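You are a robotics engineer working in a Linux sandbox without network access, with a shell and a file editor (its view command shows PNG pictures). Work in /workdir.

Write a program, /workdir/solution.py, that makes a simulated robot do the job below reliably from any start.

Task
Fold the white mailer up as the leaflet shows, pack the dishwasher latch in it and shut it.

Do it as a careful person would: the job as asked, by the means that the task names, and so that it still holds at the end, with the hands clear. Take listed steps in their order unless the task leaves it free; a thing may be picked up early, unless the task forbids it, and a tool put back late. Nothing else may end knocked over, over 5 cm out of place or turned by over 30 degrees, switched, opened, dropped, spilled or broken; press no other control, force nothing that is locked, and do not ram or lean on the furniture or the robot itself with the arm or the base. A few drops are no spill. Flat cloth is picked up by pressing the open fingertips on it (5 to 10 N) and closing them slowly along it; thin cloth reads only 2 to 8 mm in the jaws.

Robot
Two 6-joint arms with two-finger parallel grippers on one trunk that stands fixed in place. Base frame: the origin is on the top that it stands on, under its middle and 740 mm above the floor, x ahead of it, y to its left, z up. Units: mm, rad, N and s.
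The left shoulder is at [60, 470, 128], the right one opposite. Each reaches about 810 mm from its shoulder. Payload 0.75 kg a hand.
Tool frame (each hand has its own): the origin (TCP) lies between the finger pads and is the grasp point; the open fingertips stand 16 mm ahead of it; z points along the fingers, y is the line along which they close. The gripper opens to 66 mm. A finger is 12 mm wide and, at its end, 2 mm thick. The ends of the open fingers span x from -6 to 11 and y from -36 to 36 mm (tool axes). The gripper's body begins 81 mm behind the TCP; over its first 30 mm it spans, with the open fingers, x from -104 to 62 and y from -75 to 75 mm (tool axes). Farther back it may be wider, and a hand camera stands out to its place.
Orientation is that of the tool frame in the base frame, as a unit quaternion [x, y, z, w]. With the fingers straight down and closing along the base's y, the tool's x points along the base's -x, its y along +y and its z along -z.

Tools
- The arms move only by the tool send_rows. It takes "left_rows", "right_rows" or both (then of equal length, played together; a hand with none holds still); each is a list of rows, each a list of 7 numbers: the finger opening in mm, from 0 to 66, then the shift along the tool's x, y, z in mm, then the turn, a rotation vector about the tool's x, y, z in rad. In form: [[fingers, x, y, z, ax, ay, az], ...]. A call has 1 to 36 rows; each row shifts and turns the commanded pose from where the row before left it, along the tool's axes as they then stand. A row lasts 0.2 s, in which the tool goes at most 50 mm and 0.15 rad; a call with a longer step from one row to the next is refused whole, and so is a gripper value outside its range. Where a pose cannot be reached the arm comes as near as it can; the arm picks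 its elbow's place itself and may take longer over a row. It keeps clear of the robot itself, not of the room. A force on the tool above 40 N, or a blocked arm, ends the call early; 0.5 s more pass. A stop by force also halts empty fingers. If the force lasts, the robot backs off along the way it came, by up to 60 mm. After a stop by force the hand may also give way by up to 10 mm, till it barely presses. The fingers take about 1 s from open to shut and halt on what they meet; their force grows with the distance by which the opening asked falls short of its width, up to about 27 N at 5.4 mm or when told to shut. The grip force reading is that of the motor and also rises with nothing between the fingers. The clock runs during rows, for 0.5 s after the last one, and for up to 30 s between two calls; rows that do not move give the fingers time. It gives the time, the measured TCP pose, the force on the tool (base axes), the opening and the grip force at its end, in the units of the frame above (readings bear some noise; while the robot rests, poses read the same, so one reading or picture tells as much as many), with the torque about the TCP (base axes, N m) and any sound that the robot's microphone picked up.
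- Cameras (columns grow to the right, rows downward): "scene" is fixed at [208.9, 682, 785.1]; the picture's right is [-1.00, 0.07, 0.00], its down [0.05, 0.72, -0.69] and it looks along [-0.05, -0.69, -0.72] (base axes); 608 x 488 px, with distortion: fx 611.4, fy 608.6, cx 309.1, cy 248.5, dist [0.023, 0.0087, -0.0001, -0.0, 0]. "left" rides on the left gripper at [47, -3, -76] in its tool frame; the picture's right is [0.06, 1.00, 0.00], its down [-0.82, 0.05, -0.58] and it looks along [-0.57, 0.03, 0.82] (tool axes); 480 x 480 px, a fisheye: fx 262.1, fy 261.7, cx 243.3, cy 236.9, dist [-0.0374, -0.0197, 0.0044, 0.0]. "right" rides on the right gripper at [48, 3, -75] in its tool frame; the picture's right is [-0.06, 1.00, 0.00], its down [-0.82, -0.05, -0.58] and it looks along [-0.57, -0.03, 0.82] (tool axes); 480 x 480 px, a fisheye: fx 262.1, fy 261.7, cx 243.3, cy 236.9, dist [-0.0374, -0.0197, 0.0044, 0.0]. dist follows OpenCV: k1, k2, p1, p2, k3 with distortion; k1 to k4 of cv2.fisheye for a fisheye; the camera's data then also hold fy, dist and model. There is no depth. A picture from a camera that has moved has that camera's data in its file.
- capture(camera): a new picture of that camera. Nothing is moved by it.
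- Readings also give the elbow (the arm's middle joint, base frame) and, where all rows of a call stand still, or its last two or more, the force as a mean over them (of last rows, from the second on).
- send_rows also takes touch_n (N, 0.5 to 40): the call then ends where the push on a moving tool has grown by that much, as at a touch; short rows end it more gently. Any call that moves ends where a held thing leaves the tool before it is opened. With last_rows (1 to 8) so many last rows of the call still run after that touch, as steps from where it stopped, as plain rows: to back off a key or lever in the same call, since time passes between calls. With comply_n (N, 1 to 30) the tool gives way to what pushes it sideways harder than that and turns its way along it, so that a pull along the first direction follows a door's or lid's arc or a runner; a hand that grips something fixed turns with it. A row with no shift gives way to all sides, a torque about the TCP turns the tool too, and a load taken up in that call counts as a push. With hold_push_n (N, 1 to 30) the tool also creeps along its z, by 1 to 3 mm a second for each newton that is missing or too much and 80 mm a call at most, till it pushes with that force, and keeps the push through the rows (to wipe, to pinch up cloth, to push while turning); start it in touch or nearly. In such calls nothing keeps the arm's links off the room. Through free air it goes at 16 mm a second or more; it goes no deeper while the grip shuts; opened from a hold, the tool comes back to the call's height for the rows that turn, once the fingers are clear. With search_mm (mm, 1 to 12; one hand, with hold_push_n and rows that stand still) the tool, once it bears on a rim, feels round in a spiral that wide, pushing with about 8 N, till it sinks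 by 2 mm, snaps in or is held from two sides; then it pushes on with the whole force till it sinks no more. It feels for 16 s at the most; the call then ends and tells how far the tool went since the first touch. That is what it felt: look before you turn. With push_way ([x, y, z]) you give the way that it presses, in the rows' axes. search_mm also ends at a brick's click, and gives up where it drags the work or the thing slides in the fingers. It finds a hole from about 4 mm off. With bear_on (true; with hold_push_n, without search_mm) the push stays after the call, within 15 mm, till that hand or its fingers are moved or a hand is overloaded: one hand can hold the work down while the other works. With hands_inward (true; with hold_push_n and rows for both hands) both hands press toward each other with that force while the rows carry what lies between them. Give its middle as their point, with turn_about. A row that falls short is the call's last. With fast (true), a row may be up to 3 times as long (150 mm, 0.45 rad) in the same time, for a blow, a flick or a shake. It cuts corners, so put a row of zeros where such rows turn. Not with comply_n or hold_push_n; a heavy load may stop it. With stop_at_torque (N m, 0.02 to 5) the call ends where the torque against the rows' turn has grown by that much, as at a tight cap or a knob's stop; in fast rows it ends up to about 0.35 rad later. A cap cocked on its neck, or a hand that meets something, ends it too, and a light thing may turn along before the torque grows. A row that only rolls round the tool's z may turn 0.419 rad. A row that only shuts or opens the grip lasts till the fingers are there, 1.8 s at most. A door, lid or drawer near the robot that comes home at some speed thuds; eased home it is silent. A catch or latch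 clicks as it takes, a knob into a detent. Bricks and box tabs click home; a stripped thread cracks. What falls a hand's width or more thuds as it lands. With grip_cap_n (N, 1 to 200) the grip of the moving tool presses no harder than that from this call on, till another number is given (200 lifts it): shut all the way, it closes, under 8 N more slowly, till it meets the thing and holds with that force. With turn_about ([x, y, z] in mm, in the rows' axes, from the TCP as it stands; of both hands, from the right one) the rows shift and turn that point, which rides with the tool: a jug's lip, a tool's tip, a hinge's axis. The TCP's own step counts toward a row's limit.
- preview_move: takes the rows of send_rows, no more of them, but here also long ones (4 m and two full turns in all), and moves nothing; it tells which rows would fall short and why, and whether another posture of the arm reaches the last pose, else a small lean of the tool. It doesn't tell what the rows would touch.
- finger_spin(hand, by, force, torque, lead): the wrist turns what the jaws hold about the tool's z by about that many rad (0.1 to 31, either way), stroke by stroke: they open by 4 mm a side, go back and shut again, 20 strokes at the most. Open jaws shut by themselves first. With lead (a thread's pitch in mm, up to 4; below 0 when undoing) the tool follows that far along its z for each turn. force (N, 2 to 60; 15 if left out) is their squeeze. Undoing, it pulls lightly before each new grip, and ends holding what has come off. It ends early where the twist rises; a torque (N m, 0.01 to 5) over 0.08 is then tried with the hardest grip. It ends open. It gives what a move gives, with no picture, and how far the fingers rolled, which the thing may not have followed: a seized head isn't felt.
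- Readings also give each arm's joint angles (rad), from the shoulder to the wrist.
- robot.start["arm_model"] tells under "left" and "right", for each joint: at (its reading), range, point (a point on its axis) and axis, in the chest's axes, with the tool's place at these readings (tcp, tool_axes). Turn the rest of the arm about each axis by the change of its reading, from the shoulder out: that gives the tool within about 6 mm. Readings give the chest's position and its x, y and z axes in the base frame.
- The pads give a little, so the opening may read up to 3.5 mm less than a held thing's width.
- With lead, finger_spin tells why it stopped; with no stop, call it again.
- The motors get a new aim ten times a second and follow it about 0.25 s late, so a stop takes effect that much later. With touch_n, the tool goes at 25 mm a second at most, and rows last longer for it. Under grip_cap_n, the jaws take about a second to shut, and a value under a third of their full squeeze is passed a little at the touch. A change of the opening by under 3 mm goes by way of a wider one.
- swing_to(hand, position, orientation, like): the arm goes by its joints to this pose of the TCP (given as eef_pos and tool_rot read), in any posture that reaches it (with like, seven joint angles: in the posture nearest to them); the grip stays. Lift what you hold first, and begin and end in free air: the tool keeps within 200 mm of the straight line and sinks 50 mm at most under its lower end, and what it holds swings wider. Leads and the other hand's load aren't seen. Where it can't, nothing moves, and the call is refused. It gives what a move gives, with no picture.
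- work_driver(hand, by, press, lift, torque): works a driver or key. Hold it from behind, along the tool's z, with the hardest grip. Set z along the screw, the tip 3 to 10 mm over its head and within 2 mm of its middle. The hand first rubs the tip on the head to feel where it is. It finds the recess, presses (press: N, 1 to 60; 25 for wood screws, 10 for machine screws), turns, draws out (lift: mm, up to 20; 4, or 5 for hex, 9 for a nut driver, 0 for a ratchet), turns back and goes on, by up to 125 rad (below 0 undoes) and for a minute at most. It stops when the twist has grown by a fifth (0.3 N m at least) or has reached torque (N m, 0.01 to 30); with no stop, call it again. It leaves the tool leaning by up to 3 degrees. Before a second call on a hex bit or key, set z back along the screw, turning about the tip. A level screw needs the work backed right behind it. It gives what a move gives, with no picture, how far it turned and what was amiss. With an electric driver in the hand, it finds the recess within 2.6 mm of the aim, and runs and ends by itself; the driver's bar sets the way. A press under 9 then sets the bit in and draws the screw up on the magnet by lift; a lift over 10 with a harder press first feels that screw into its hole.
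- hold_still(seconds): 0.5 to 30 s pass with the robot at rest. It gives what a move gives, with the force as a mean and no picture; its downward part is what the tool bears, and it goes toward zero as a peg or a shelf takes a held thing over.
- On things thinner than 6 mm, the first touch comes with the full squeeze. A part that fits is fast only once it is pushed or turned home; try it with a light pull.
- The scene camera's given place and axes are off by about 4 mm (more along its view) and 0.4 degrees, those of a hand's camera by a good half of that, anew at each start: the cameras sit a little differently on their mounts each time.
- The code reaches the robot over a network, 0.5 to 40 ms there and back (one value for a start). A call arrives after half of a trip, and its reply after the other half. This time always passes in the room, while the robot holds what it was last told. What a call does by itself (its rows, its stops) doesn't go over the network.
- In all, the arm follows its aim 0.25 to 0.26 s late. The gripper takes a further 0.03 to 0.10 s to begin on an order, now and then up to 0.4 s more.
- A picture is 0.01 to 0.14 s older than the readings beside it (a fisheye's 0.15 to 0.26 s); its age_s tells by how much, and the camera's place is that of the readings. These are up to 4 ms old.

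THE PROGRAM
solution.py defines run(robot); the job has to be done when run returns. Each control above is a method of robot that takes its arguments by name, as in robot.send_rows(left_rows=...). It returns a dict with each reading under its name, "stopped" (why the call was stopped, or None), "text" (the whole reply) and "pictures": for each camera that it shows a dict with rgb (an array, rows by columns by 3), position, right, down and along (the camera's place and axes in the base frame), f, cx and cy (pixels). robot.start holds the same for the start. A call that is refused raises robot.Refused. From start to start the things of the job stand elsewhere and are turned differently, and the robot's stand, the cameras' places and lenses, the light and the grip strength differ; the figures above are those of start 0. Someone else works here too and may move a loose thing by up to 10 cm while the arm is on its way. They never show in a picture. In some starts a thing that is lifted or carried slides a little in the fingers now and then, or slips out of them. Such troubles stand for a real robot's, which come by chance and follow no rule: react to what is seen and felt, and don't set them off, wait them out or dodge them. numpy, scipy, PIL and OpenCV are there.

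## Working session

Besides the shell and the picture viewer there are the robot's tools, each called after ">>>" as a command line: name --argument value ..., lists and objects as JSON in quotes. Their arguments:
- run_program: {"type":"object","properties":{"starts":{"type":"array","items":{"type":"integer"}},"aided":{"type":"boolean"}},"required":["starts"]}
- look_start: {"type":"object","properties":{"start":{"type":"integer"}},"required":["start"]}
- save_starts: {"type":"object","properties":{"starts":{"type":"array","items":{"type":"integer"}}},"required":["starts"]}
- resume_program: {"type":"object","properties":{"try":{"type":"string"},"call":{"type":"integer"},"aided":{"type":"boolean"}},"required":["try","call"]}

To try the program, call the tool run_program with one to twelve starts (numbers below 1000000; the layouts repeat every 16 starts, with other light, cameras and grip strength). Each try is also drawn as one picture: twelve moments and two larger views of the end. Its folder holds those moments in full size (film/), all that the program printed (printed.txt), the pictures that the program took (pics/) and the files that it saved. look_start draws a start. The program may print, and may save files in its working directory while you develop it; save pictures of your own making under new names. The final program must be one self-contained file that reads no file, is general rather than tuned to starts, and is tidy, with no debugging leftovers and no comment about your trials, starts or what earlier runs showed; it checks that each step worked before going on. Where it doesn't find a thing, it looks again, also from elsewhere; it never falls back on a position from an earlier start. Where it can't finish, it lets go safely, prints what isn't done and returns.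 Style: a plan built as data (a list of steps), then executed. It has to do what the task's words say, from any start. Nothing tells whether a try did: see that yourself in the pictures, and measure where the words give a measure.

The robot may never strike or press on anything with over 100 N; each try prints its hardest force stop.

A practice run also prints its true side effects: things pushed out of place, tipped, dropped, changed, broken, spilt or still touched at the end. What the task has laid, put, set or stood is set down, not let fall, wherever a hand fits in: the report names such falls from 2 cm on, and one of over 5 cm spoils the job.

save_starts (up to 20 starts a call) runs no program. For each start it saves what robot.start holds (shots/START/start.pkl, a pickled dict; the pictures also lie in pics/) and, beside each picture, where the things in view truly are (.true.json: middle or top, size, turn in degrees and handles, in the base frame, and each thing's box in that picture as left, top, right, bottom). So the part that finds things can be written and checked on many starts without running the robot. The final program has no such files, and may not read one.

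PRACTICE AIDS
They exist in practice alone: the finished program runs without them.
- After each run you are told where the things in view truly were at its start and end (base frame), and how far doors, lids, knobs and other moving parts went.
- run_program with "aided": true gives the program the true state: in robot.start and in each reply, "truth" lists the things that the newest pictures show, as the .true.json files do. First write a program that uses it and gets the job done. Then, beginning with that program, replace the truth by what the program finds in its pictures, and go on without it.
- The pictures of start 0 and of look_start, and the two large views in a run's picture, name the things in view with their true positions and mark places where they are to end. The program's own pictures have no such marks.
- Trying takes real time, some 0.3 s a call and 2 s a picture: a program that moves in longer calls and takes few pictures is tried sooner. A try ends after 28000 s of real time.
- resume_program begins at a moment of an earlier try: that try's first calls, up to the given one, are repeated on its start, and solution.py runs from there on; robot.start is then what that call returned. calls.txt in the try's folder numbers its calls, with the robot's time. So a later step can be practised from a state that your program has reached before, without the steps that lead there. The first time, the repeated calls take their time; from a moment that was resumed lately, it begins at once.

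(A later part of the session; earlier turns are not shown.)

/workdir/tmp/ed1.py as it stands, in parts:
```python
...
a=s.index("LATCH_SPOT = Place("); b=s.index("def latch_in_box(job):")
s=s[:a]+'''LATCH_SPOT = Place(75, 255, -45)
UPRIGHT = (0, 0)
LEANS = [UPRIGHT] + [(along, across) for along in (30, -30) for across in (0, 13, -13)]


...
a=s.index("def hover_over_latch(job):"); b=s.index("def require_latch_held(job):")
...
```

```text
truly, at the end (base frame, mm): white mailer right wall top middle [231.0, 43.0, 52.0], turned to 95.0 degrees (shut 90.0, open 0.0); white mailer left wall top middle [153.0, -119.0, 53.0], turned to 82.8 degrees (shut 90.0, open 0.0); white mailer right lid wing middle [227.0, 34.0, 32.0], turned to 93.8 degrees (shut 90.0, open 0.0); white mailer right outer wall middle [232.0, 46.0, 27.0], turned to 89.5 degrees (shut 90.0, open 0.0); white mailer right inner wall middle [230.0, 40.0, 27.0], turned to 84.8 degrees (shut 90.0, open 0.0); white mailer left lid wing middle [157.0, -111.0, 32.0], turned to 94.6 degrees (shut 90.0, open 0.0); white mailer left outer wall middle [151.0, -122.0, 27.0], turned to 89.5 degrees (shut 90.0, open 0.0); white mailer left inner wall middle [154.0, -116.0, 28.0], turned to 96.3 degrees (shut 90.0, open 0.0); white mailer lid middle [192.0, -38.0, 50.0], turned to 90.9 degrees (shut 90.0, open 0.0); white mailer front wall middle [244.0, -63.0, 27.0], turned to 86.2 degrees (shut 90.0, open 0.0); white mailer tuck flap middle [241.0, -61.0, 26.0], turned to 88.5 degrees (shut 90.0, open 0.0); white mailer back wall middle [142.0, -14.0, 27.0], turned to 91.5 degrees (shut 90.0, open 0.0)
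truly, parts that move: white mailer right front ear turns from 90 (shut) to 0 (open) degrees: -0 at the start, -24.1 to 155.7 on the way, 89.5 at the end; white mailer right inner wall turns from 90 (shut) to 0 (open) degrees: 0 at the start, 0 to 109.3 on the way, 84.8 at the end; white mailer right wall top turns from 90 (shut) to 0 (open) degrees: 0 at the start, 0 to 101.2 on the way, 95 at the end; white mailer right outer wall turns from 90 (shut) to 0 (open) degrees: -0 at the start, -0.1 to 90.4 on the way, 89.5 at the end; white mailer front wall turns from 90 (shut) to 0 (open) degrees: 0 at the start, 0 to 144.8 on the way, 86.2 at the end; white mailer right back ear turns from 90 (shut) to 0 (open) degrees: 0 at the start, -5.3 to 151.8 on the way, 89.5 at the end; white mailer back wall turns from 90 (shut) to 0 (open) degrees: -0 at the start, -0 to 91.5 on the way, 91.5 at the end; white mailer left front ear turns from 90 (shut) to 0 (open) degrees: -0 at the start, -24.1 to 155.9 on the way, 89.5 at the end
The latch is packed and the mailer is shut.

start 89: the program ran to its end; ended at 1063 s after 536 calls; force stops 0; side effects: none; picture: runs/075_start89/film.png
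truly, at the start (base frame, mm): white mailer middle [239.0, -42.0, 2.0], turned 101.0 degrees; dishwasher latch middle [283.0, 200.0, 12.0], turned 150.0 degrees; white mailer inside top [235.0, -43.0, 3.0], turned 101.0 degrees; white mailer right front ear middle [295.0, 86.0, 2.0], turned to -0.0 degrees (shut 90.0, open 0.0); white mailer left front ear middle [340.0, -138.0, 2.0], turned to -0.0 degrees (shut 90.0, open 0.0); white mailer left outer wall middle [262.0, -159.0, 2.0], turned to -0.0 degrees (shut 90.0, open 0.0); white mailer left wall top middle [268.0, -187.0, 2.0], turned to 0.0 degrees (shut 90.0, open 0.0); white mailer front wall middle [319.0, -26.0, 2.0], turned to 0.0 degrees (shut 90.0, open 0.0); white mailer right inner wall middle [204.0, 131.0, 2.0], turned to 0.0 degrees (shut 90.0, open 0.0); white mailer right wall top middle [209.0, 103.0, 2.0], turned to 0.0 degrees (shut 90.0, open 0.0); white mailer left inner wall middle [273.0, -215.0, 2.0], turned to 0.0 degrees (shut 90.0, open 0.0); white mailer right outer wall middle [215.0, 75.0, 2.0], turned to -0.0 degrees (shut 90.0, open 0.0); white mailer left back ear middle [182.0, -170.0, 2.0], turned to 0.0 degrees (shut 90.0, open 0.0); white mailer back wall middle [158.0, -58.0, 2.0], turned to -0.0 degrees (shut 90.0, open 0.0); white mailer right back ear middle [137.0, 54.0, 2.0], turned to 0.0 degrees (shut 90.0, open 0.0); white mailer left lid wing middle [98.0, -173.0, 2.0], turned to 0.0 degrees (shut 90.0, open 0.0)
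truly, at the end (base frame, mm): white mailer right wall top middle [231.0, 45.0, 53.0], turned to 79.9 degrees (shut 90.0, open 0.0); white mailer left wall top middle [156.0, -119.0, 53.0], turned to 82.3 degrees (shut 90.0, open 0.0); white mailer right lid wing middle [228.0, 37.0, 32.0], turned to 90.5 degrees (shut 90.0, open 0.0); white mailer right outer wall middle [233.0, 48.0, 27.0], turned to 89.5 degrees (shut 90.0, open 0.0); white mailer right inner wall middle [230.0, 41.0, 29.0], turned to 99.1 degrees (shut 90.0, open 0.0); white mailer left lid wing middle [161.0, -111.0, 32.0], turned to 93.9 degrees (shut 90.0, open 0.0); white mailer left inner wall middle [158.0, -116.0, 28.0], turned to 96.8 degrees (shut 90.0, open 0.0); white mailer left outer wall middle [155.0, -122.0, 27.0], turned to 89.5 degrees (shut 90.0, open 0.0); white mailer lid middle [194.0, -37.0, 50.0], turned to 90.9 degrees (shut 90.0, open 0.0); white mailer front wall middle [247.0, -62.0, 27.0], turned to 84.4 degrees (shut 90.0, open 0.0); white mailer tuck flap middle [243.0, -59.0, 26.0], turned to 88.4 degrees (shut 90.0, open 0.0); white mailer back wall middle [143.0, -14.0, 27.0], turned to 91.5 degrees (shut 90.0, open 0.0)
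truly, parts that move: white mailer right front ear turns from 90 (shut) to 0 (open) degrees: -0 at the start, -21.8 to 155.5 on the way, 89.5 at the end; white mailer left front ear turns from 90 (shut) to 0 (open) degrees: -0 at the start, -21.8 to 160.6 on the way, 89.5 at the end; white mailer left outer wall turns from 90 (shut) to 0 (open) degrees: -0 at the start, -0.2 to 90 on the way, 89.5 at the end; white mailer left wall top turns from 90 (shut) to 0 (open) degrees: 0 at the start, 0 to 103.8 on the way, 82.3 at the end; white mailer front wall turns from 90 (shut) to 0 (open) degrees: 0 at the start, 0 to 144 on the way, 84.4 at the end; white mailer right inner wall turns from 90 (shut) to 0 (open) degrees: 0 at the start, 0 to 109.6 on the way, 99.1 at the end; white mailer right wall top turns from 90 (shut) to 0 (open) degrees: 0 at the start, 0 to 93.5 on the way, 79.9 at the end; white mailer left inner wall turns from 90 (shut) to 0 (open) degrees: 0 at the start, 0 to 108.1 on the way, 96.8 at the end
The latch is packed and the mailer is shut.

start 90: the program ran to its end; ended at 1072 s after 557 calls; force stops 0; side effects: none; picture: runs/075_start90/film.png
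truly, at the start (base frame, mm): white mailer middle [192.0, -127.0, 2.0], turned 83.0 degrees; dishwasher latch middle [75.0, 308.0, 12.0], turned 117.0 degrees; white mailer inside top [188.0, -126.0, 3.0], turned 83.0 degrees; white mailer right front ear middle [287.0, -24.0, 2.0], turned to -0.0 degrees (shut 90.0, open 0.0); white mailer right inner wall middle [215.0, 48.0, 2.0], turned to 0.0 degrees (shut 90.0, open 0.0); white mailer right wall top middle [211.0, 20.0, 2.0], turned to 0.0 degrees (shut 90.0, open 0.0); white mailer right outer wall middle [207.0, -9.0, 2.0], turned to -0.0 degrees (shut 90.0, open 0.0); white mailer front wall middle [273.0, -137.0, 2.0], turned to 0.0 degrees (shut 90.0, open 0.0); white mailer left front ear middle [257.0, -251.0, 2.0], turned to -0.0 degrees (shut 90.0, open 0.0); white mailer right back ear middle [127.0, -3.0, 2.0], turned to 0.0 degrees (shut 90.0, open 0.0); white mailer left outer wall middle [177.0, -245.0, 2.0], turned to -0.0 degrees (shut 90.0, open 0.0); white mailer left wall top middle [173.0, -274.0, 2.0], turned to 0.0 degrees (shut 90.0, open 0.0); white mailer left inner wall middle [169.0, -302.0, 2.0], turned to 0.0 degrees (shut 90.0, open 0.0); white mailer back wall middle [110.0, -116.0, 2.0], turned to -0.0 degrees (shut 90.0, open 0.0); white mailer left back ear middle [97.0, -230.0, 2.0], turned to 0.0 degrees (shut 90.0, open 0.0); white mailer right lid wing middle [42.0, -6.0, 2.0], turned to 0.0 degrees (shut 90.0, open 0.0)
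truly, at the end (base frame, mm): white mailer right wall top middle [231.0, 47.0, 53.0], turned to 84.4 degrees (shut 90.0, open 0.0); white mailer left wall top middle [158.0, -119.0, 53.0], turned to 81.1 degrees (shut 90.0, open 0.0); white mailer right lid wing middle [228.0, 38.0, 32.0], turned to 91.5 degrees (shut 90.0, open 0.0); white mailer right outer wall middle [232.0, 50.0, 27.0], turned to 89.5 degrees (shut 90.0, open 0.0); white mailer left front ear middle [189.0, -132.0, 27.0], turned to 89.5 degrees (shut 90.0, open 0.0); white mailer right inner wall middle [229.0, 43.0, 28.0], turned to 94.8 degrees (shut 90.0, open 0.0); white mailer left lid wing middle [163.0, -110.0, 32.0], turned to 96.1 degrees (shut 90.0, open 0.0); white mailer left inner wall middle [160.0, -115.0, 29.0], turned to 98.0 degrees (shut 90.0, open 0.0); white mailer left outer wall middle [157.0, -122.0, 27.0], turned to 89.5 degrees (shut 90.0, open 0.0); white mailer lid middle [194.0, -36.0, 50.0], turned to 90.9 degrees (shut 90.0, open 0.0); white mailer front wall middle [248.0, -59.0, 27.0], turned to 86.5 degrees (shut 90.0, open 0.0); white mailer tuck flap middle [244.0, -57.0, 26.0], turned to 88.5 degrees (shut 90.0, open 0.0); white mailer back wall middle [143.0, -14.0, 27.0], turned to 91.5 degrees (shut 90.0, open 0.0)
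truly, parts that move: white mailer right front ear turns from 90 (shut) to 0 (open) degrees: -0 at the start, -23.2 to 155.1 on the way, 89.5 at the end; white mailer right inner wall turns from 90 (shut) to 0 (open) degrees: 0 at the start, 0 to 108.9 on the way, 94.8 at the end; white mailer right wall top turns from 90 (shut) to 0 (open) degrees: 0 at the start, 0 to 100.4 on the way, 84.4 at the end; white mailer right outer wall turns from 90 (shut) to 0 (open) degrees: -0 at the start, -0.1 to 90.6 on the way, 89.5 at the end; white mailer front wall turns from 90 (shut) to 0 (open) degrees: 0 at the start, 0 to 144.5 on the way, 86.5 at the end; white mailer left front ear turns from 90 (shut) to 0 (open) degrees: -0 at the start, -23.2 to 157 on the way, 89.5 at the end; white mailer right back ear turns from 90 (shut) to 0 (open) degrees: 0 at the start, -4.5 to 149.9 on the way, 89.5 at the end; white mailer left outer wall turns from 90 (shut) to 0 (open) degrees: -0 at the start, -0 to 89.9 on the way, 89.5 at the end
The latch is packed and the mailer is shut.

start 91: the program ran to its end; ended at 1095 s after 561 calls; force stops 0; side effects: none; picture: runs/075_start91/film.png
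truly, at the start (base frame, mm): white mailer middle [200.0, -152.0, 2.0], turned 57.0 degrees; dishwasher latch middle [194.0, 173.0, 12.0], turned -146.0 degrees; white mailer inside top [197.0, -150.0, 3.0], turned 57.0 degrees; white mailer right inner wall middle [295.0, -4.0, 2.0], turned to 0.0 degrees (shut 90.0, open 0.0); white mailer right wall top middle [280.0, -27.0, 2.0], turned to 0.0 degrees (shut 90.0, open 0.0); white mailer right outer wall middle [264.0, -52.0, 2.0], turned to -0.0 degrees (shut 90.0, open 0.0); white mailer right front ear middle [330.0, -99.0, 2.0], turned to -0.0 degrees (shut 90.0, open 0.0); white mailer right back ear middle [194.0, -12.0, 2.0], turned to 0.0 degrees (shut 90.0, open 0.0); white mailer right lid wing middle [116.0, 21.0, 2.0], turned to 0.0 degrees (shut 90.0, open 0.0); white mailer front wall middle [269.0, -196.0, 2.0], turned to 0.0 degrees (shut 90.0, open 0.0); white mailer back wall middle [131.0, -108.0, 2.0], turned to -0.0 degrees (shut 90.0, open 0.0); white mailer left front ear middle [206.0, -292.0, 2.0], turned to -0.0 degrees (shut 90.0, open 0.0); white mailer lid middle [63.0, -64.0, 2.0], turned to -0.0 degrees (shut 90.0, open 0.0); white mailer tuck flap middle [-1.0, -23.0, 2.0], turned to -0.0 degrees (shut 90.0, open 0.0); white mailer left outer wall middle [136.0, -252.0, 2.0], turned to -0.0 degrees (shut 90.0, open 0.0); white mailer left wall top middle [120.0, -276.0, 2.0], turned to 0.0 degrees (shut 90.0, open 0.0)
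truly, at the end (base frame, mm): white mailer inside top [186.0, -38.0, 3.0], turned 64.0 degrees; white mailer right wall top middle [229.0, 42.0, 53.0], turned to 90.0 degrees (shut 90.0, open 0.0); white mailer left wall top middle [151.0, -121.0, 53.0], turned to 82.1 degrees (shut 90.0, open 0.0); white mailer right lid wing middle [226.0, 35.0, 32.0], turned to 88.8 degrees (shut 90.0, open 0.0); white mailer right outer wall middle [230.0, 45.0, 27.0], turned to 89.5 degrees (shut 90.0, open 0.0); white mailer right inner wall middle [227.0, 39.0, 28.0], turned to 90.4 degrees (shut 90.0, open 0.0); white mailer left lid wing middle [156.0, -112.0, 32.0], turned to 94.1 degrees (shut 90.0, open 0.0); white mailer left inner wall middle [153.0, -117.0, 28.0], turned to 97.0 degrees (shut 90.0, open 0.0); white mailer left outer wall middle [150.0, -124.0, 27.0], turned to 89.5 degrees (shut 90.0, open 0.0); white mailer lid middle [190.0, -39.0, 50.0], turned to 90.9 degrees (shut 90.0, open 0.0); white mailer front wall middle [242.0, -65.0, 27.0], turned to 86.0 degrees (shut 90.0, open 0.0); white mailer tuck flap middle [239.0, -63.0, 26.0], turned to 88.5 degrees (shut 90.0, open 0.0); white mailer back wall middle [140.0, -15.0, 27.0], turned to 91.5 degrees (shut 90.0, open 0.0)
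truly, parts that move: white mailer right inner wall turns from 90 (shut) to 0 (open) degrees: 0 at the start, 0 to 109.4 on the way, 90.4 at the end; white mailer right wall top turns from 90 (shut) to 0 (open) degrees: 0 at the start, 0 to 102.5 on the way, 90 at the end; white mailer right outer wall turns from 90 (shut) to 0 (open) degrees: -0 at the start, -0.1 to 90.4 on the way, 89.5 at the end; white mailer right front ear turns from 90 (shut) to 0 (open) degrees: -0 at the start, -22.1 to 158.2 on the way, 89.5 at the end; white mailer right back ear turns from 90 (shut) to 0 (open) degrees: 0 at the start, -5 to 149.6 on the way, 89.5 at the end; white mailer right lid wing turns from 90 (shut) to 0 (open) degrees: 0 at the start, 0 to 148.5 on the way, 88.8 at the end; white mailer front wall turns from 90 (shut) to 0 (open) degrees: 0 at the start, 0 to 144.1 on the way, 86 at the end; white mailer back wall turns from 90 (shut) to 0 (open) degrees: -0 at the start, -0 to 91.5 on the way, 91.5 at the end
Trying to slide the blank to the edge of the table: the blank did not come along.
The latch is packed and the mailer is shut.

start 92: the program ran to its end; ended at 934 s after 493 calls; force stops 0; side effects: none; picture: runs/075_start92/film.png
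truly, at the start (base frame, mm): white mailer middle [130.0, -202.0, 2.0], turned 102.0 degrees; dishwasher latch middle [60.0, 148.0, 12.0], turned 100.0 degrees; white mailer inside top [126.0, -203.0, 3.0], turned 102.0 degrees; white mailer left front ear middle [233.0, -298.0, 2.0], turned to -0.0 degrees (shut 90.0, open 0.0); white mailer left inner wall middle [167.0, -375.0, 2.0], turned to 0.0 degrees (shut 90.0, open 0.0); white mailer left wall top middle [161.0, -347.0, 2.0], turned to 0.0 degrees (shut 90.0, open 0.0); white mailer left outer wall middle [155.0, -319.0, 2.0], turned to -0.0 degrees (shut 90.0, open 0.0); white mailer front wall middle [210.0, -185.0, 2.0], turned to 0.0 degrees (shut 90.0, open 0.0); white mailer left back ear middle [75.0, -331.0, 2.0], turned to 0.0 degrees (shut 90.0, open 0.0)
truly, at the end (base frame, mm): white mailer middle [208.0, 7.0, 2.0], turned 114.0 degrees; dishwasher latch middle [68.0, 245.0, 12.0], turned 134.0 degrees; white mailer inside top [204.0, 5.0, 3.0], turned 114.0 degrees; white mailer left lid wing middle [215.0, -95.0, 107.0], turned to 38.4 degrees (shut 90.0, open 0.0); white mailer right lid wing middle [126.0, 80.0, 108.0], turned to 1.1 degrees (shut 90.0, open 0.0); white mailer tuck flap middle [176.0, -7.0, 183.0], turned to 0.0 degrees (shut 90.0, open 0.0); white mailer right wall top middle [172.0, 90.0, 53.0], turned to 84.9 degrees (shut 90.0, open 0.0); white mailer lid middle [165.0, -12.0, 107.0], turned to 7.5 degrees (shut 90.0, open 0.0); white mailer left wall top middle [244.0, -75.0, 53.0], turned to 81.6 degrees (shut 90.0, open 0.0); white mailer right outer wall middle [170.0, 93.0, 27.0], turned to 89.5 degrees (shut 90.0, open 0.0); white mailer left outer wall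 middle [246.0, -79.0, 27.0], turned to 89.5 degrees (shut 90.0, open 0.0); white mailer left inner wall middle [243.0, -72.0, 29.0], turned to 97.5 degrees (shut 90.0, open 0.0); white mailer left front ear middle [275.0, -62.0, 27.0], turned to 89.5 degrees (shut 90.0, open 0.0); white mailer back wall middle [157.0, -15.0, 27.0], turned to 91.5 degrees (shut 90.0, open 0.0); white mailer front wall middle [261.0, 30.0, 27.0], turned to 86.7 degrees (shut 90.0, open 0.0)
truly, parts that move: white mailer left front ear turns from 90 (shut) to 0 (open) degrees: -0 at the start, -25.2 to 154.1 on the way, 89.5 at the end; white mailer left inner wall turns from 90 (shut) to 0 (open) degrees: 0 at the start, 0 to 109.5 on the way, 97.5 at the end; white mailer left wall top turns from 90 (shut) to 0 (open) degrees: 0 at the start, 0 to 103 on the way, 81.6 at the end; white mailer left outer wall turns from 90 (shut) to 0 (open) degrees: -0 at the start, -0 to 90.6 on the way, 89.5 at the end; white mailer front wall turns from 90 (shut) to 0 (open) degrees: 0 at the start, 0 to 145.2 on the way, 86.7 at the end; white mailer left back ear turns from 90 (shut) to 0 (open) degrees: 0 at the start, -6.5 to 155.5 on the way, 89.5 at the end; white mailer right inner wall turns from 90 (shut) to 0 (open) degrees: 0 at the start, 0 to 109.8 on the way, 94.2 at the end; white mailer right front ear turns from 90 (shut) to 0 (open) degrees: -0 at the start, -25.2 to 154.8 on the way, 89.5 at the end
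Trying to fold the right wing in: the mailer is not seen.
Trying to fold the right wing in: the mailer is not seen.
Trying to fold the right wing in: the mailer is not seen.
Not done: fold the right wing in; turn the left side to the hands; fold the left wing in; pack the latch; crease the lid; shut the lid

start 94: the program ran to its end; ended at 1072 s after 535 calls; force stops 0; side effects: none; picture: runs/075_start94/film.png
truly, at the start (base frame, mm): white mailer middle [275.0, -146.0, 2.0], turned 82.0 degrees; dishwasher latch middle [162.0, 182.0, 12.0], turned -111.0 degrees; white mailer inside top [271.0, -145.0, 3.0], turned 82.0 degrees; white mailer right inner wall middle [299.0, 29.0, 2.0], turned to 0.0 degrees (shut 90.0, open 0.0); white mailer right wall top middle [295.0, 1.0, 2.0], turned to 0.0 degrees (shut 90.0, open 0.0); white mailer right front ear middle [370.0, -43.0, 2.0], turned to -0.0 degrees (shut 90.0, open 0.0); white mailer right outer wall middle [291.0, -28.0, 2.0], turned to -0.0 degrees (shut 90.0, open 0.0); white mailer right back ear middle [210.0, -21.0, 2.0], turned to 0.0 degrees (shut 90.0, open 0.0); white mailer front wall middle [356.0, -157.0, 2.0], turned to -0.0 degrees (shut 90.0, open 0.0); white mailer left outer wall middle [259.0, -264.0, 2.0], turned to -0.0 degrees (shut 90.0, open 0.0); white mailer left front ear middle [339.0, -270.0, 2.0], turned to -0.0 degrees (shut 90.0, open 0.0); white mailer left wall top middle [255.0, -292.0, 2.0], turned to 0.0 degrees (shut 90.0, open 0.0); white mailer back wall middle [193.0, -135.0, 2.0], turned to -0.0 degrees (shut 90.0, open 0.0); white mailer right lid wing middle [126.0, -24.0, 2.0], turned to 0.0 degrees (shut 90.0, open 0.0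); white mailer left back ear middle [179.0, -248.0, 2.0], turned to 0.0 degrees (shut 90.0, open 0.0); white mailer left inner wall middle [251.0, -320.0, 2.0], turned to 0.0 degrees (shut 90.0, open 0.0)
truly, at the end (base frame, mm): white mailer right wall top middle [227.0, 47.0, 53.0], turned to 84.9 degrees (shut 90.0, open 0.0); white mailer left wall top middle [153.0, -117.0, 53.0], turned to 82.8 degrees (shut 90.0, open 0.0); white mailer right lid wing middle [224.0, 39.0, 32.0], turned to 91.6 degrees (shut 90.0, open 0.0); white mailer right outer wall middle [229.0, 50.0, 27.0], turned to 89.5 degrees (shut 90.0, open 0.0); white mailer right inner wall middle [226.0, 44.0, 28.0], turned to 94.2 degrees (shut 90.0, open 0.0); white mailer left front ear middle [184.0, -131.0, 27.0], turned to 89.5 degrees (shut 90.0, open 0.0); white mailer left lid wing middle [158.0, -108.0, 32.0], turned to 94.8 degrees (shut 90.0, open 0.0); white mailer left inner wall middle [155.0, -114.0, 28.0], turned to 96.4 degrees (shut 90.0, open 0.0); white mailer left outer wall middle [152.0, -120.0, 27.0], turned to 89.5 degrees (shut 90.0, open 0.0); white mailer lid middle [190.0, -35.0, 50.0], turned to 90.9 degrees (shut 90.0, open 0.0); white mailer front wall middle [243.0, -59.0, 27.0], turned to 86.5 degrees (shut 90.0, open 0.0); white mailer tuck flap middle [240.0, -57.0, 26.0], turned to 88.5 degrees (shut 90.0, open 0.0); white mailer back wall middle [139.0, -12.0, 27.0], turned to 91.5 degrees (shut 90.0, open 0.0)
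truly, parts that move: white mailer right inner wall turns from 90 (shut) to 0 (open) degrees: 0 at the start, 0 to 109.6 on the way, 94.2 at the end; white mailer right wall top turns from 90 (shut) to 0 (open) degrees: 0 at the start, 0 to 97.3 on the way, 84.9 at the end; white mailer right front ear turns from 90 (shut) to 0 (open) degrees: -0 at the start, -21.8 to 157.5 on the way, 89.6 at the end; white mailer right outer wall turns from 90 (shut) to 0 (open) degrees: -0 at the start, -0.1 to 90.6 on the way, 89.5 at the end; white mailer right back ear turns from 90 (shut) to 0 (open) degrees: 0 at the start, -5.7 to 149.7 on the way, 89.5 at the end; white mailer front wall turns from 90 (shut) to 0 (open) degrees: -0 at the start, -0 to 144 on the way, 86.5 at the end; white mailer left outer wall turns from 90 (shut) to 0 (open) degrees: -0 at the start, -0 to 90.5 on the way, 89.5 at the end; white mailer left front ear turns from 90 (shut) to 0 (open) degrees: -0 at the start, -21.8 to 158.1 on the way, 89.5 at the end
The latch is packed and the mailer is shut.

start 95: the program ran to its end; ended at 1039 s after 520 calls; force stops 0; side effects: none; picture: runs/075_start95/film.png
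truly, at the start (base frame, mm): white mailer middle [192.0, -152.0, 2.0], turned 104.0 degrees; dishwasher latch middle [102.0, 274.0, 12.0], turned 56.0 degrees; white mailer inside top [188.0, -153.0, 3.0], turned 104.0 degrees; white mailer right front ear middle [242.0, -21.0, 2.0], turned to -0.0 degrees (shut 90.0, open 0.0); white mailer front wall middle [271.0, -132.0, 2.0], turned to 0.0 degrees (shut 90.0, open 0.0); white mailer right wall top middle [156.0, -8.0, 2.0], turned to 0.0 degrees (shut 90.0, open 0.0); white mailer right inner wall middle [149.0, 19.0, 2.0], turned to 0.0 degrees (shut 90.0, open 0.0); white mailer right outer wall middle [163.0, -36.0, 2.0], turned to -0.0 degrees (shut 90.0, open 0.0); white mailer left front ear middle [298.0, -244.0, 2.0], turned to -0.0 degrees (shut 90.0, open 0.0); white mailer left outer wall middle [220.0, -267.0, 2.0], turned to -0.0 degrees (shut 90.0, open 0.0); white mailer left wall top middle [227.0, -295.0, 2.0], turned to 0.0 degrees (shut 90.0, open 0.0); white mailer left inner wall middle [234.0, -323.0, 2.0], turned to 0.0 degrees (shut 90.0, open 0.0); white mailer left back ear middle [141.0, -283.0, 2.0], turned to 0.0 degrees (shut 90.0, open 0.0); white mailer back wall middle [112.0, -172.0, 2.0], turned to -0.0 degrees (shut 90.0, open 0.0); white mailer right back ear middle [86.0, -60.0, 2.0], turned to 0.0 degrees (shut 90.0, open 0.0); white mailer left lid wing middle [57.0, -289.0, 2.0], turned to 0.0 degrees (shut 90.0, open 0.0)
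truly, at the end (base frame, mm): white mailer right wall top middle [228.0, 46.0, 52.0], turned to 95.0 degrees (shut 90.0, open 0.0); white mailer left wall top middle [153.0, -118.0, 53.0], turned to 80.6 degrees (shut 90.0, open 0.0); white mailer right lid wing middle [225.0, 37.0, 32.0], turned to 94.4 degrees (shut 90.0, open 0.0); white mailer right outer wall middle [230.0, 49.0, 27.0], turned to 89.5 degrees (shut 90.0, open 0.0); white mailer right inner wall middle [227.0, 43.0, 27.0], turned to 85.3 degrees (shut 90.0, open 0.0); white mailer left lid wing middle [157.0, -109.0, 32.0], turned to 96.0 degrees (shut 90.0, open 0.0); white mailer left inner wall middle [154.0, -114.0, 29.0], turned to 98.5 degrees (shut 90.0, open 0.0); white mailer left outer wall middle [151.0, -121.0, 27.0], turned to 89.5 degrees (shut 90.0, open 0.0); white mailer lid middle [190.0, -36.0, 50.0], turned to 90.9 degrees (shut 90.0, open 0.0); white mailer front wall middle [244.0, -60.0, 27.0], turned to 85.8 degrees (shut 90.0, open 0.0); white mailer tuck flap middle [240.0, -58.0, 26.0], turned to 88.5 degrees (shut 90.0, open 0.0); white mailer back wall middle [140.0, -13.0, 27.0], turned to 91.5 degrees (shut 90.0, open 0.0)
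truly, parts that move: white mailer right front ear turns from 90 (shut) to 0 (open) degrees: -0 at the start, -27.6 to 157.4 on the way, 89.5 at the end; white mailer front wall turns from 90 (shut) to 0 (open) degrees: 0 at the start, 0 to 146.1 on the way, 85.8 at the end; white mailer right wall top turns from 90 (shut) to 0 (open) degrees: 0 at the start, 0 to 102.4 on the way, 95 at the end; white mailer right inner wall turns from 90 (shut) to 0 (open) degrees: 0 at the start, 0 to 108.6 on the way, 85.3 at the end; white mailer right outer wall turns from 90 (shut) to 0 (open) degrees: -0 at the start, -0.1 to 90.5 on the way, 89.5 at the end; white mailer left front ear turns from 90 (shut) to 0 (open) degrees: -0 at the start, -27.6 to 161.5 on the way, 89.5 at the end; white mailer left outer wall turns from 90 (shut) to 0 (open) degrees: -0 at the start, -0 to 90 on the way, 89.5 at the end; white mailer left wall top turns from 90 (shut) to 0 (open) degrees: 0 at the start, 0 to 97.6 on the way, 80.6 at the end
The latch is packed and the mailer is shut.
```

```bash
cd /workdir; cp -r src tmp/v75; ls runs/075_start92 runs/075_start92/pics | tail -60 | tr '\n' ' '; tail -n 85 runs/075_start92/calls.txt | cut -c1-170; cat src/p2b.py
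```

```text
345_left.json 345_left.png 346_right.json 346_right.png 361_left.json 361_left.png 362_right.json 362_right.png 388_left.json 388_left.png 389_right.json 389_right.png 417_left.json 417_left.png 418_right.json 418_right.png 464_left.json 464_left.png 465_right.json 465_right.png 469_left.json 469_left.png 470_right.json 470_right.png 491_left.json 491_left.png 492_right.json 492_right.png 496_left.json 496_left.png 497_right.json 497_right.png 501_left.json 501_left.png 502_right.json 502_right.png 510_left.json 510_left.png 511_right.json 511_right.png 515_left.json 515_left.png 516_right.json 516_right.png 520_left.json 520_left.png 521_right.json 521_right.png 530_left.json 530_left.png 531_right.json 531_right.png 535_left.json 535_left.png 536_right.json 536_right.png 540_left.json 540_left.png 541_right.json 541_right.png 409 788.6 s send_rows
410 790.4 s send_rows
411 791.8 s swing_to
412 794.0 s swing_to
413 796.7 s send_rows
414 797.7 s hold_still
415 797.8 s capture
416 797.8 s capture
417 803.1 s swing_to
418 803.9 s swing_to
419 804.9 s hold_still
420 804.9 s capture
421 805.0 s capture
422 806.5 s swing_to
423 809.1 s send_rows
424 810.4 s send_rows
425 812.6 s send_rows
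426 814.6 s swing_to
427 817.0 s swing_to
428 819.6 s send_rows
429 820.8 s send_rows
430 824.6 s send_rows
431 845.1 s hold_still
432 848.2 s send_rows
433 851.2 s send_rows
434 853.5 s swing_to
435 856.0 s swing_to
436 858.6 s send_rows
437 859.9 s swing_to
438 862.8 s send_rows
439 863.8 s hold_still
440 863.9 s capture
441 863.9 s capture
442 871.4 s swing_to
443 872.5 s swing_to
444 873.6 s hold_still
445 873.6 s capture
446 873.6 s capture
447 880.0 s swing_to
448 881.1 s swing_to
449 882.1 s hold_still
450 882.2 s capture
451 882.2 s capture
452 887.3 s swing_to
453 888.0 s swing_to
454 888.8 s send_rows
455 889.5 s send_rows
456 891.1 s swing_to
457 892.7 s swing_to
458 893.7 s hold_still
459 893.7 s capture
460 893.8 s capture
461 898.7 s swing_to
462 899.9 s swing_to
463 900.9 s hold_still
464 900.9 s capture
465 901.0 s capture
466 904.7 s swing_to
467 905.8 s swing_to
468 906.9 s hold_still
469 906.9 s capture
470 906.9 s capture
471 910.0 s swing_to
472 910.8 s swing_to
473 911.5 s send_rows
474 912.2 s send_rows
475 913.8 s swing_to
476 915.4 s swing_to
477 916.4 s hold_still
478 916.4 s capture
479 916.5 s capture
480 920.4 s swing_to
481 921.6 s swing_to
482 922.6 s hold_still
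483 922.6 s capture
484 922.7 s capture
485 926.1 s swing_to
486 927.2 s swing_to
487 928.2 s hold_still
488 928.3 s capture
489 928.3 s capture
490 931.3 s swing_to
491 932.1 s swing_to
492 932.8 s send_rows
493 933.6 s send_rows


# ---------------------------------------------------------------- following the folded mailer
# A state is the mailer's place followed by the angles of HINGES.

HINGES = list(PANELS)[1:]


def panel_map():
    """The number of the panel at each square millimetre of the flat blank, whose middle is at (300, 300)."""
    numbers = np.full((600, 600), 255, np.uint8)
    for number, panel in enumerate(PANELS.values()):
        cv2.fillPoly(numbers, [np.int32((panel.outline[:, ::-1] + 300) * 16)], number, shift=4)
    return numbers


def panel_edges():
    """Points on the panels' outlines, their outward normals, their panels, and the panels joined there."""
    rows = []
    for number, panel in enumerate(PANELS.values()):
        for p, t in zip(*along(panel.outline, 6)):
            p, n = p + t, np.array([t[1], -t[0]])
            rows.append([*p, CARD / 2, *n, 0, number, PANEL_MAP[tuple(np.int32(p + 1.5 * n + 300.5))]])
    rows = np.array(rows)
    return rows[:, :3], rows[:, 3:6], np.int32(rows[:, 6]), np.int32(rows[:, 7])


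def lineage(name):
    return [] if name is None else [name] + lineage(PANELS[name].parent)


PANEL_MAP = panel_map()
OUTLINE, OUTWARD, OWNER, NEIGHBOUR = panel_edges()
TURNS_WITH = np.array([[hinge in lineage(name) for hinge in HINGES] for name in PANELS])


def split(state):
    return Place(*state[:3]), dict(zip(HINGES, state[3:]))


def own_length(pixels, normal, length):
    """Edges that fall on each other in the picture share their length, so that no pixel counts twice."""
    tangent = normal[:, ::-1] * [1, -1]
    across, apart = (d @ pixels.T - (d * pixels).sum(1)[:, None] for d in (normal, tangent))
    overlap = np.clip(1 - abs(apart) / (6 * length + 1e-9), 0, 1) * np.clip(1.5 - abs(across) / 2, 0, 1)
    return length / np.maximum((overlap * (abs(normal @ normal.T) > 0.9)).sum(1), 1)


class Silhouette:
    """A picture prepared for comparing with states of the mailer."""

    def __init__(self, shot, edge):
        self.shot, self.camera = shot, shot.camera()
        x, y = shot.ground()
        self.grey = (1 - shot.wood) * np.clip((shot.light - 0.17) / 0.08, 0, 1)
        bright = np.clip((shot.light - 0.65) / 0.1, 0, 1)
        # Only against the bare table is everything pale surely the mailer.
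        table = (x > -50) & (x < edge - 4) & (abs(y) < 560) & (np.hypot(x + 30, y) > 90)
        self.evidence = np.float32(shot.free * np.where(table, 2 * self.grey - 1, np.where(
            x > 100, 0.6 * bright * self.grey - shot.wood - 0.1, self.grey - 1)))
        self.brightness = np.log(shot.blue + 25)

    def overlap(self, state):
        return self.evidence[self.shot.covered(*split(state)) > 0].sum()

    def agreement(self, state):
        """The pixels in and round the mailer's outline that bear the state out, and those that speak against it."""
        mask = self.shot.covered(*split(state))
        inside, around = self.evidence[mask > 0], self.evidence[cv2.dilate(mask, np.ones((31, 31))) > mask]
        return inside.clip(0).sum(), around.clip(0).sum() - inside.clip(None, 0).sum()

    def edges(self, state, reach):
        """For each edge point in sight: how strong the best edge near it is, how many pixels off it lies,
        and how the point moves toward it with the state."""
        frames = list(panel_frames(*split(state)).values())[1:]
        origins, axes = (np.array(part) for part in zip(*frames))
        eye = np.einsum('kji,kj->ki', axes, self.camera[0] - origins)

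        def first_hit(points):
            """The share of the way from the eye to each point at which each panel is met."""
            rays = np.einsum('kji,nj->kni', axes, points - self.camera[0], optimize=True)
            share = (CARD / 2 - eye[:, 2:]) / (rays[..., 2] + 1e-9)
            cell = np.int32(np.clip(eye[:, None, :2] + share[..., None] * rays[..., :2] + 300.5, 0, 599))
            return np.where(PANEL_MAP[cell[..., 0], cell[..., 1]] == np.arange(len(axes))[:, None], share, np.inf).min(0)

        facing = axes[:, :, 2] * np.sign(eye[:, 2:] - CARD / 2)
        points = origins[OWNER] + np.einsum('nij,nj->ni', axes[OWNER], OUTLINE) + facing[OWNER] * CARD / 2
        outward = np.einsum('nij,nj->ni', axes[OWNER], OUTWARD)
        pixels = self.shot.project(points, self.camera)
        slopes = np.stack([self.shot.project(points + d, self.camera) - pixels for d in np.eye(3)], -1)
        t = np.einsum('nij,nj->ni', slopes, np.cross(outward, axes[OWNER, :, 2]))
        normal = np.stack([-t[:, 1], t[:, 0]], 1) / (np.linalg.norm(t, axis=1)[:, None] + 1e-9)
        across = np.einsum('ni,nij->nj', normal, slopes)
        sign = np.sign((across * outward).sum(1))[:, None]
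        normal, across = normal * sign, across * sign
        bent = (NEIGHBOUR == 255) | (abs((facing[OWNER] * facing[NEIGHBOUR % 255]).sum(1)) < 0.87)
        seen = bent & (first_hit(points) > 0.99) & (sample(self.shot.free, pixels[None])[0] > 0.9)
        beyond = across / (across ** 2).sum(1)[:, None]
        rim = np.isinf(first_hit(points + 3 * beyond))
        thick = np.isfinite(first_hit(points - 3 * beyond))
        keep = seen & (thick | ~rim)
        points, pixels, normal, across, rim, t = (a[keep] for a in (points, pixels, normal, across, rim, t))

        offsets = np.arange(-reach - 2, reach + 2.1, 0.5)
        line = pixels[:, None] + normal[:, None] * offsets[:, None]
        grey, brightness, free = (sample(image, line) for image in (self.grey, self.brightness, self.shot.free))
        step = (brightness[:, :-6] - brightness[:, 6:]) / 0.3
        step = np.where(rim[:, None], 0.6 * (grey[:, :-6] - grey[:, 6:]) + 0.4 * np.tanh(step), 0.6 * np.tanh(abs(step)))
        step = step * (free[:, :-6] * free[:, 6:] > 0.9)
        offsets = offsets[3:-3]
        best = (step * np.exp(-0.5 * (offsets / reach) ** 2)).argmax(1)
        near = np.maximum(step - 0.8 * step[np.arange(len(best)), best][:, None], 0) * (abs(offsets - offsets[best, None]) < 2.1)
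        offset = (near @ offsets) / (near.sum(1) + 1e-9)
        strength = np.maximum(step[np.arange(len(best)), best], 0)

        pivots = origins[1:] + np.einsum('kij,kj->ki', axes[1:], [PANELS[name].hinge for name in HINGES])
        spins = np.einsum('kij,kj->ki', axes[1:], [PANELS[name].axis for name in HINGES])
        moment = np.cross(points, across)
        turning = moment @ spins.T - across @ np.cross(spins, pivots).T
        J = np.c_[across[:, :2], np.radians(np.cross(points - origins[0], across)[:, 2]),
                  np.radians(turning) * TURNS_WITH[OWNER[keep]]]
        return strength, offset, J, own_length(pixels, normal, np.linalg.norm(t, axis=1)), rim


def fit_state(views, guess, spread, reaches):
    state = guess
    for reach in reaches:
        strength, offset, J, length, _ = (np.concatenate(part) for part in zip(*(v.edges(state, reach) for v in views)))
        step = np.zeros(len(state))
        for n in range(5):
            weight = strength ** 2 * length / (1 + ((offset - J @ step) / (0.5 * reach * 0.75 ** n + 0.4)) ** 2) ** 1.5
            stiffness = 4 / spread ** 2
            step = np.linalg.solve(J.T @ (J * weight[:, None]) + np.diag(stiffness),
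                                   J.T @ (weight * offset) + stiffness * (guess - state))
        state = state + step
    return state


def score(views, state):
    strength, offset, _, length, rim = (np.concatenate(part) for part in zip(*(v.edges(state, 1.5) for v in views)))
    support = strength * np.exp(-0.5 * (offset / 1.5) ** 2)
    return sum(view.overlap(state) for view in views) + 40 * (support - np.where(rim, 0.4, 0.2)) @ length


def likeness(views, state):
    pro, contra = np.sum([view.agreement(state) for view in views], 0)
    return pro / (pro + contra + 100)


def track(shots, edge, place, expected, before):
    """The mailer's place and shape, near the one expected or the one before; None if it is not seen."""
    views = [Silhouette(shot, edge) for shot in shots]
    expected, before = (np.array([*place, *(shape.get(name, 0) for name in HINGES)]) for shape in (expected, before))
    folding = abs(expected - before) > 0.01
    spread = np.where(folding, 25, np.where(abs(before) > 15, 6, 2.5))
    spread[:3] = 20, 20, 10

    def best(guesses, reaches):
        return max((fit_state(views, guess, spread, reaches) for guess in guesses), key=lambda s: score(views, s))

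    def settle(starts):
        shares = (1, 0.5, 0) if folding.any() else (1,)
        state = best([np.r_[start, (before + (expected - before) * share)[3:]] for start in starts for share in shares],
                     (12, 8, 5, 3, 2))
        for i in np.flatnonzero(folding):
            trials = [np.r_[state[:i], angle, state[i + 1:]] for angle in (state[i], *range(0, 141, 7))]
            state = max(trials, key=lambda trial: score(views, trial) - 0.35 * abs(trial[i] - expected[i]))
        return fit_state(views, np.where(folding, state, np.r_[state[:3], before[3:]]), spread, (4, 3, 2, 2))

    state = settle([place])
    if likeness(views, state) < 0.85:
        shifts = np.mgrid[-150:151:20, -150:151:20, -20:21:20].reshape(3, -1).T
        starts = sorted(place + shifts, key=lambda start: -sum(v.overlap(np.r_[start, expected[3:]]) for v in views))
        state = max(state, settle(starts[:3]), key=lambda s: score(views, s))
    return split(state) if likeness(views, state) > 0.78 else None
```

View /workdir/runs/075_start92/film.png

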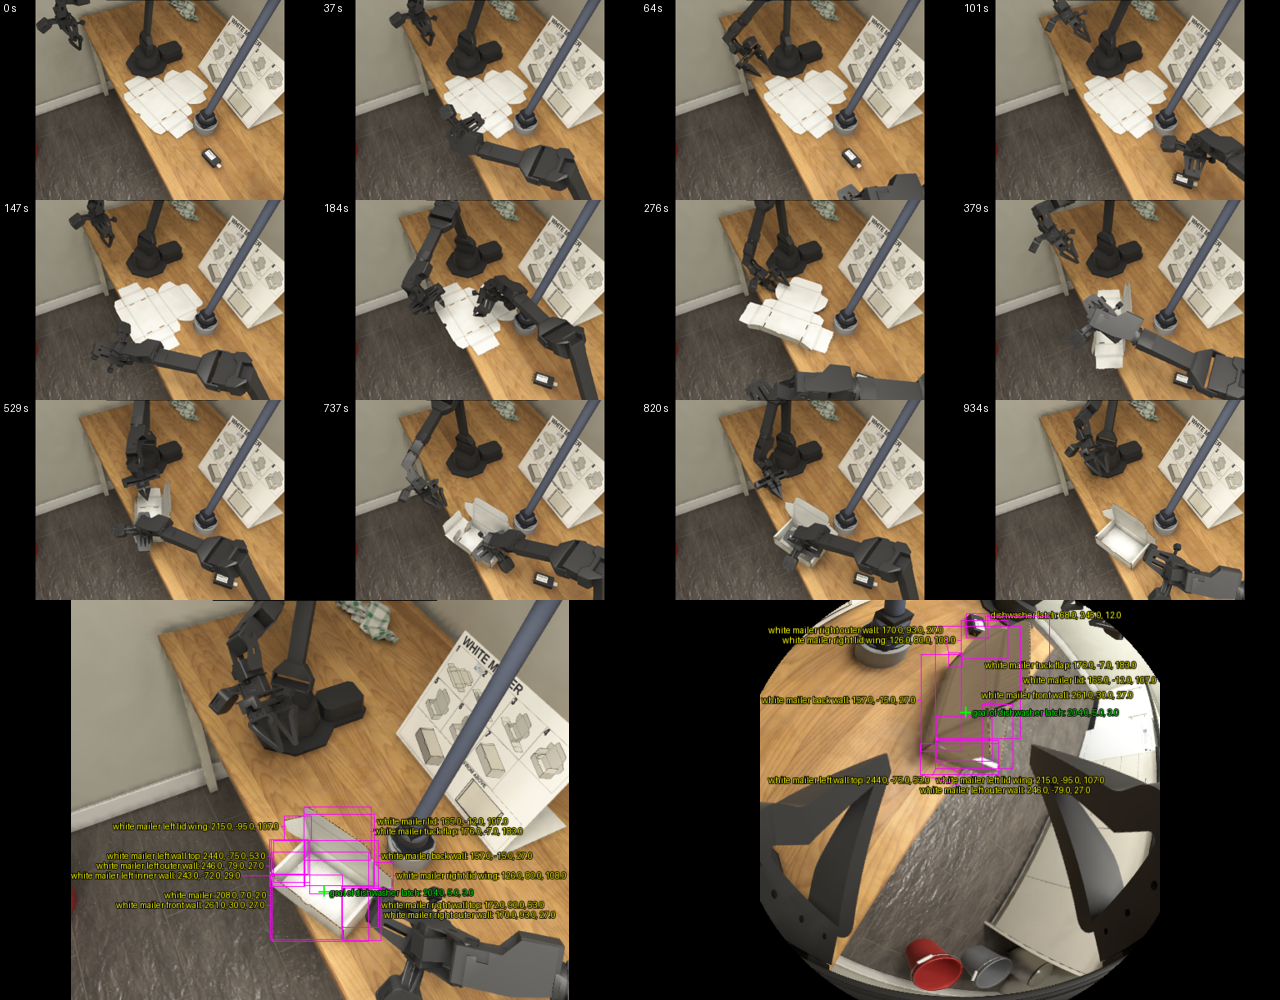

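```bash
cd /workdir; cat runs/075_start92/pics/492_right.json; python3 - <<'E'
from PIL import Image
d='runs/075_start92/pics/'
n=['464_left','469_left','491_left','496_left','465_right','470_right','492_right','497_right']
M=Image.new('RGB',(4*440,2*440))
for i,k in enumerate(n): M.paste(Image.open(d+k+'.png').convert('RGB').resize((440,440)),(i%4*440,i//4*440))
M.save('tmp/a.png')
E
sed -n 38,135p src/p2.py
```

```text
{"position": [250.2, -176.2, 375.5], "right": [0.2983, 0.875, 0.3812], "down": [0.9166, -0.3741, 0.1413], "along": [0.2662, 0.3072, -0.9137], "f": 262.1, "cx": 243.3, "cy": 236.9, "fy": 261.7, "dist": [-0.0374, -0.0197, 0.0044, 0.0], "model": "fisheye", "age_s": 0.224}                                     (-156, 123), (-196, 123)])):
            add(name + side, parent, (0, s * hinge), (s, 0), [(x, s * y) for x, y in outline][::s])
    return panels


PANELS = blank()
SLOTS = [np.array([(a * 18, b * 83.5), (a * 41, b * 83.5), (a * 41, b * 87.8), (a * 18, b * 87.8)])[::-a * b]
         for a in (1, -1) for b in (1, -1)]


def along(outline, step):
    """Points on a closed outline at most `step` apart, and the edge's direction at each."""
    points, directions = [], []
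    for a, b in zip(outline, np.roll(outline, -1, 0)):
        length = np.linalg.norm(b - a)
        count = int(np.ceil(length / step))
        points += [a + (b - a) * k / count for k in range(count)]
        directions += [(b - a) / length] * count
    return np.array(points), np.array(directions)


def flat_edges():
    """Points on the free edges of the flat blank's upper face, with their outward normals."""
    points, normals = [], []
    for outline, step in [(panel.outline, 4) for panel in PANELS.values()] + [(slot, 2) for slot in SLOTS]:
        for p, t in zip(*along(outline, step)):
            p, n = p + 0.3 * step * t, np.array([t[1], -t[0]])
            if step == 2 or all(cv2.pointPolygonTest(np.float32(panel.outline), tuple(p + 0.5 * n), False) < 0
                                for panel in PANELS.values()):
                points.append([*p, CARD])
                normals.append([*n, 0])
    return np.array(points), np.array(normals)


EDGE_POINTS, EDGE_NORMALS = flat_edges()
RIMS = {name: np.pad(along(panel.outline, 25)[0], ((0, 0), (0, 1))) + [0, 0, CARD / 2]
        for name, panel in PANELS.items()}


def frame(place):
    return np.array([place[0], place[1], 0.]), Rz(place[2])


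def panel_frames(place, shape):
    frames = {None: frame(place)}
    for name, panel in PANELS.items():
        origin, axes = frames[panel.parent]
        R = rot(panel.axis * np.radians(shape.get(name, 0)))
        frames[name] = origin + axes @ (panel.hinge - R @ panel.hinge), axes @ R
    return frames


def mailer_points(place, shape):
    frames = panel_frames(place, shape)
    return np.vstack([rim @ frames[name][1].T + frames[name][0] for name, rim in RIMS.items()])


def mailer_faces(place, shape, eye):
    """The outline of each panel's face that is turned to the eye."""
    frames = panel_frames(place, shape)
    faces = []
    for name, rim in RIMS.items():
        origin, axes = frames[name]
        points = rim @ axes.T + origin
        faces.append(points + axes[:, 2] * CARD / 2 * np.sign((eye - points[0]) @ axes[:, 2]))
    return faces


# ---------------------------------------------------------------- pictures

WORKTOP, LEFT_PART = ((-60, 480), (-480, 480)), ((-60, 480), (-200, 400))
LATCH, LATCH_HEIGHT = np.array([(35, 20), (-35, 20), (-35, -20), (35, -20.)]), 24
OPEN_FINGERS = [[(0, 205), (130, 175), (178, 168), (178, 225), (118, 400), (100, 415), (240, 440), (240, 480), (0, 480)],
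                [(480, 205), (350, 175), (312, 168), (312, 225), (368, 400), (385, 415), (240, 440), (240, 480), (480, 480)]]


def sample(image, pixels):
    pixels = np.float32(pixels)
    return cv2.remap(image, pixels[..., 0], pixels[..., 1], cv2.INTER_LINEAR)


class Shot:
    """A picture from a hand's camera, with its pixels sorted into card, wood and dark."""

    def __init__(self, arm, picture):
        self.arm, self.q, self.lens = arm, arm.q.copy(), picture
        p, R = forward(arm.hand, arm.q)
        axes = np.stack([picture['right'], picture['down'], picture['along']], 1)
        self.given = R.T @ (picture['position'] - p), R.T @ Rotation.from_matrix(axes).as_matrix()
        red, green, self.blue = cv2.split(cv2.GaussianBlur(np.float32(picture['rgb']), (0, 0), 0.7))
        free = np.zeros(red.shape, np.uint8)
        cv2.circle(free, (int(picture['cx']), int(picture['cy'])), 262, 1, -1)
        cv2.fillPoly(free, np.int32(OPEN_FINGERS), 0)
        self.free = np.float32(free)
        warmth = np.log((red + 10) / (self.blue + 10))
        woody = (free > 0) & (warmth > 0.5) & (red > 80) & (green > 0.5 * red)
        warm = np.median(warmth[woody]) if woody.any() else 0.9
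        pale = (free > 0) & (warmth < 0.4 * warm)
```

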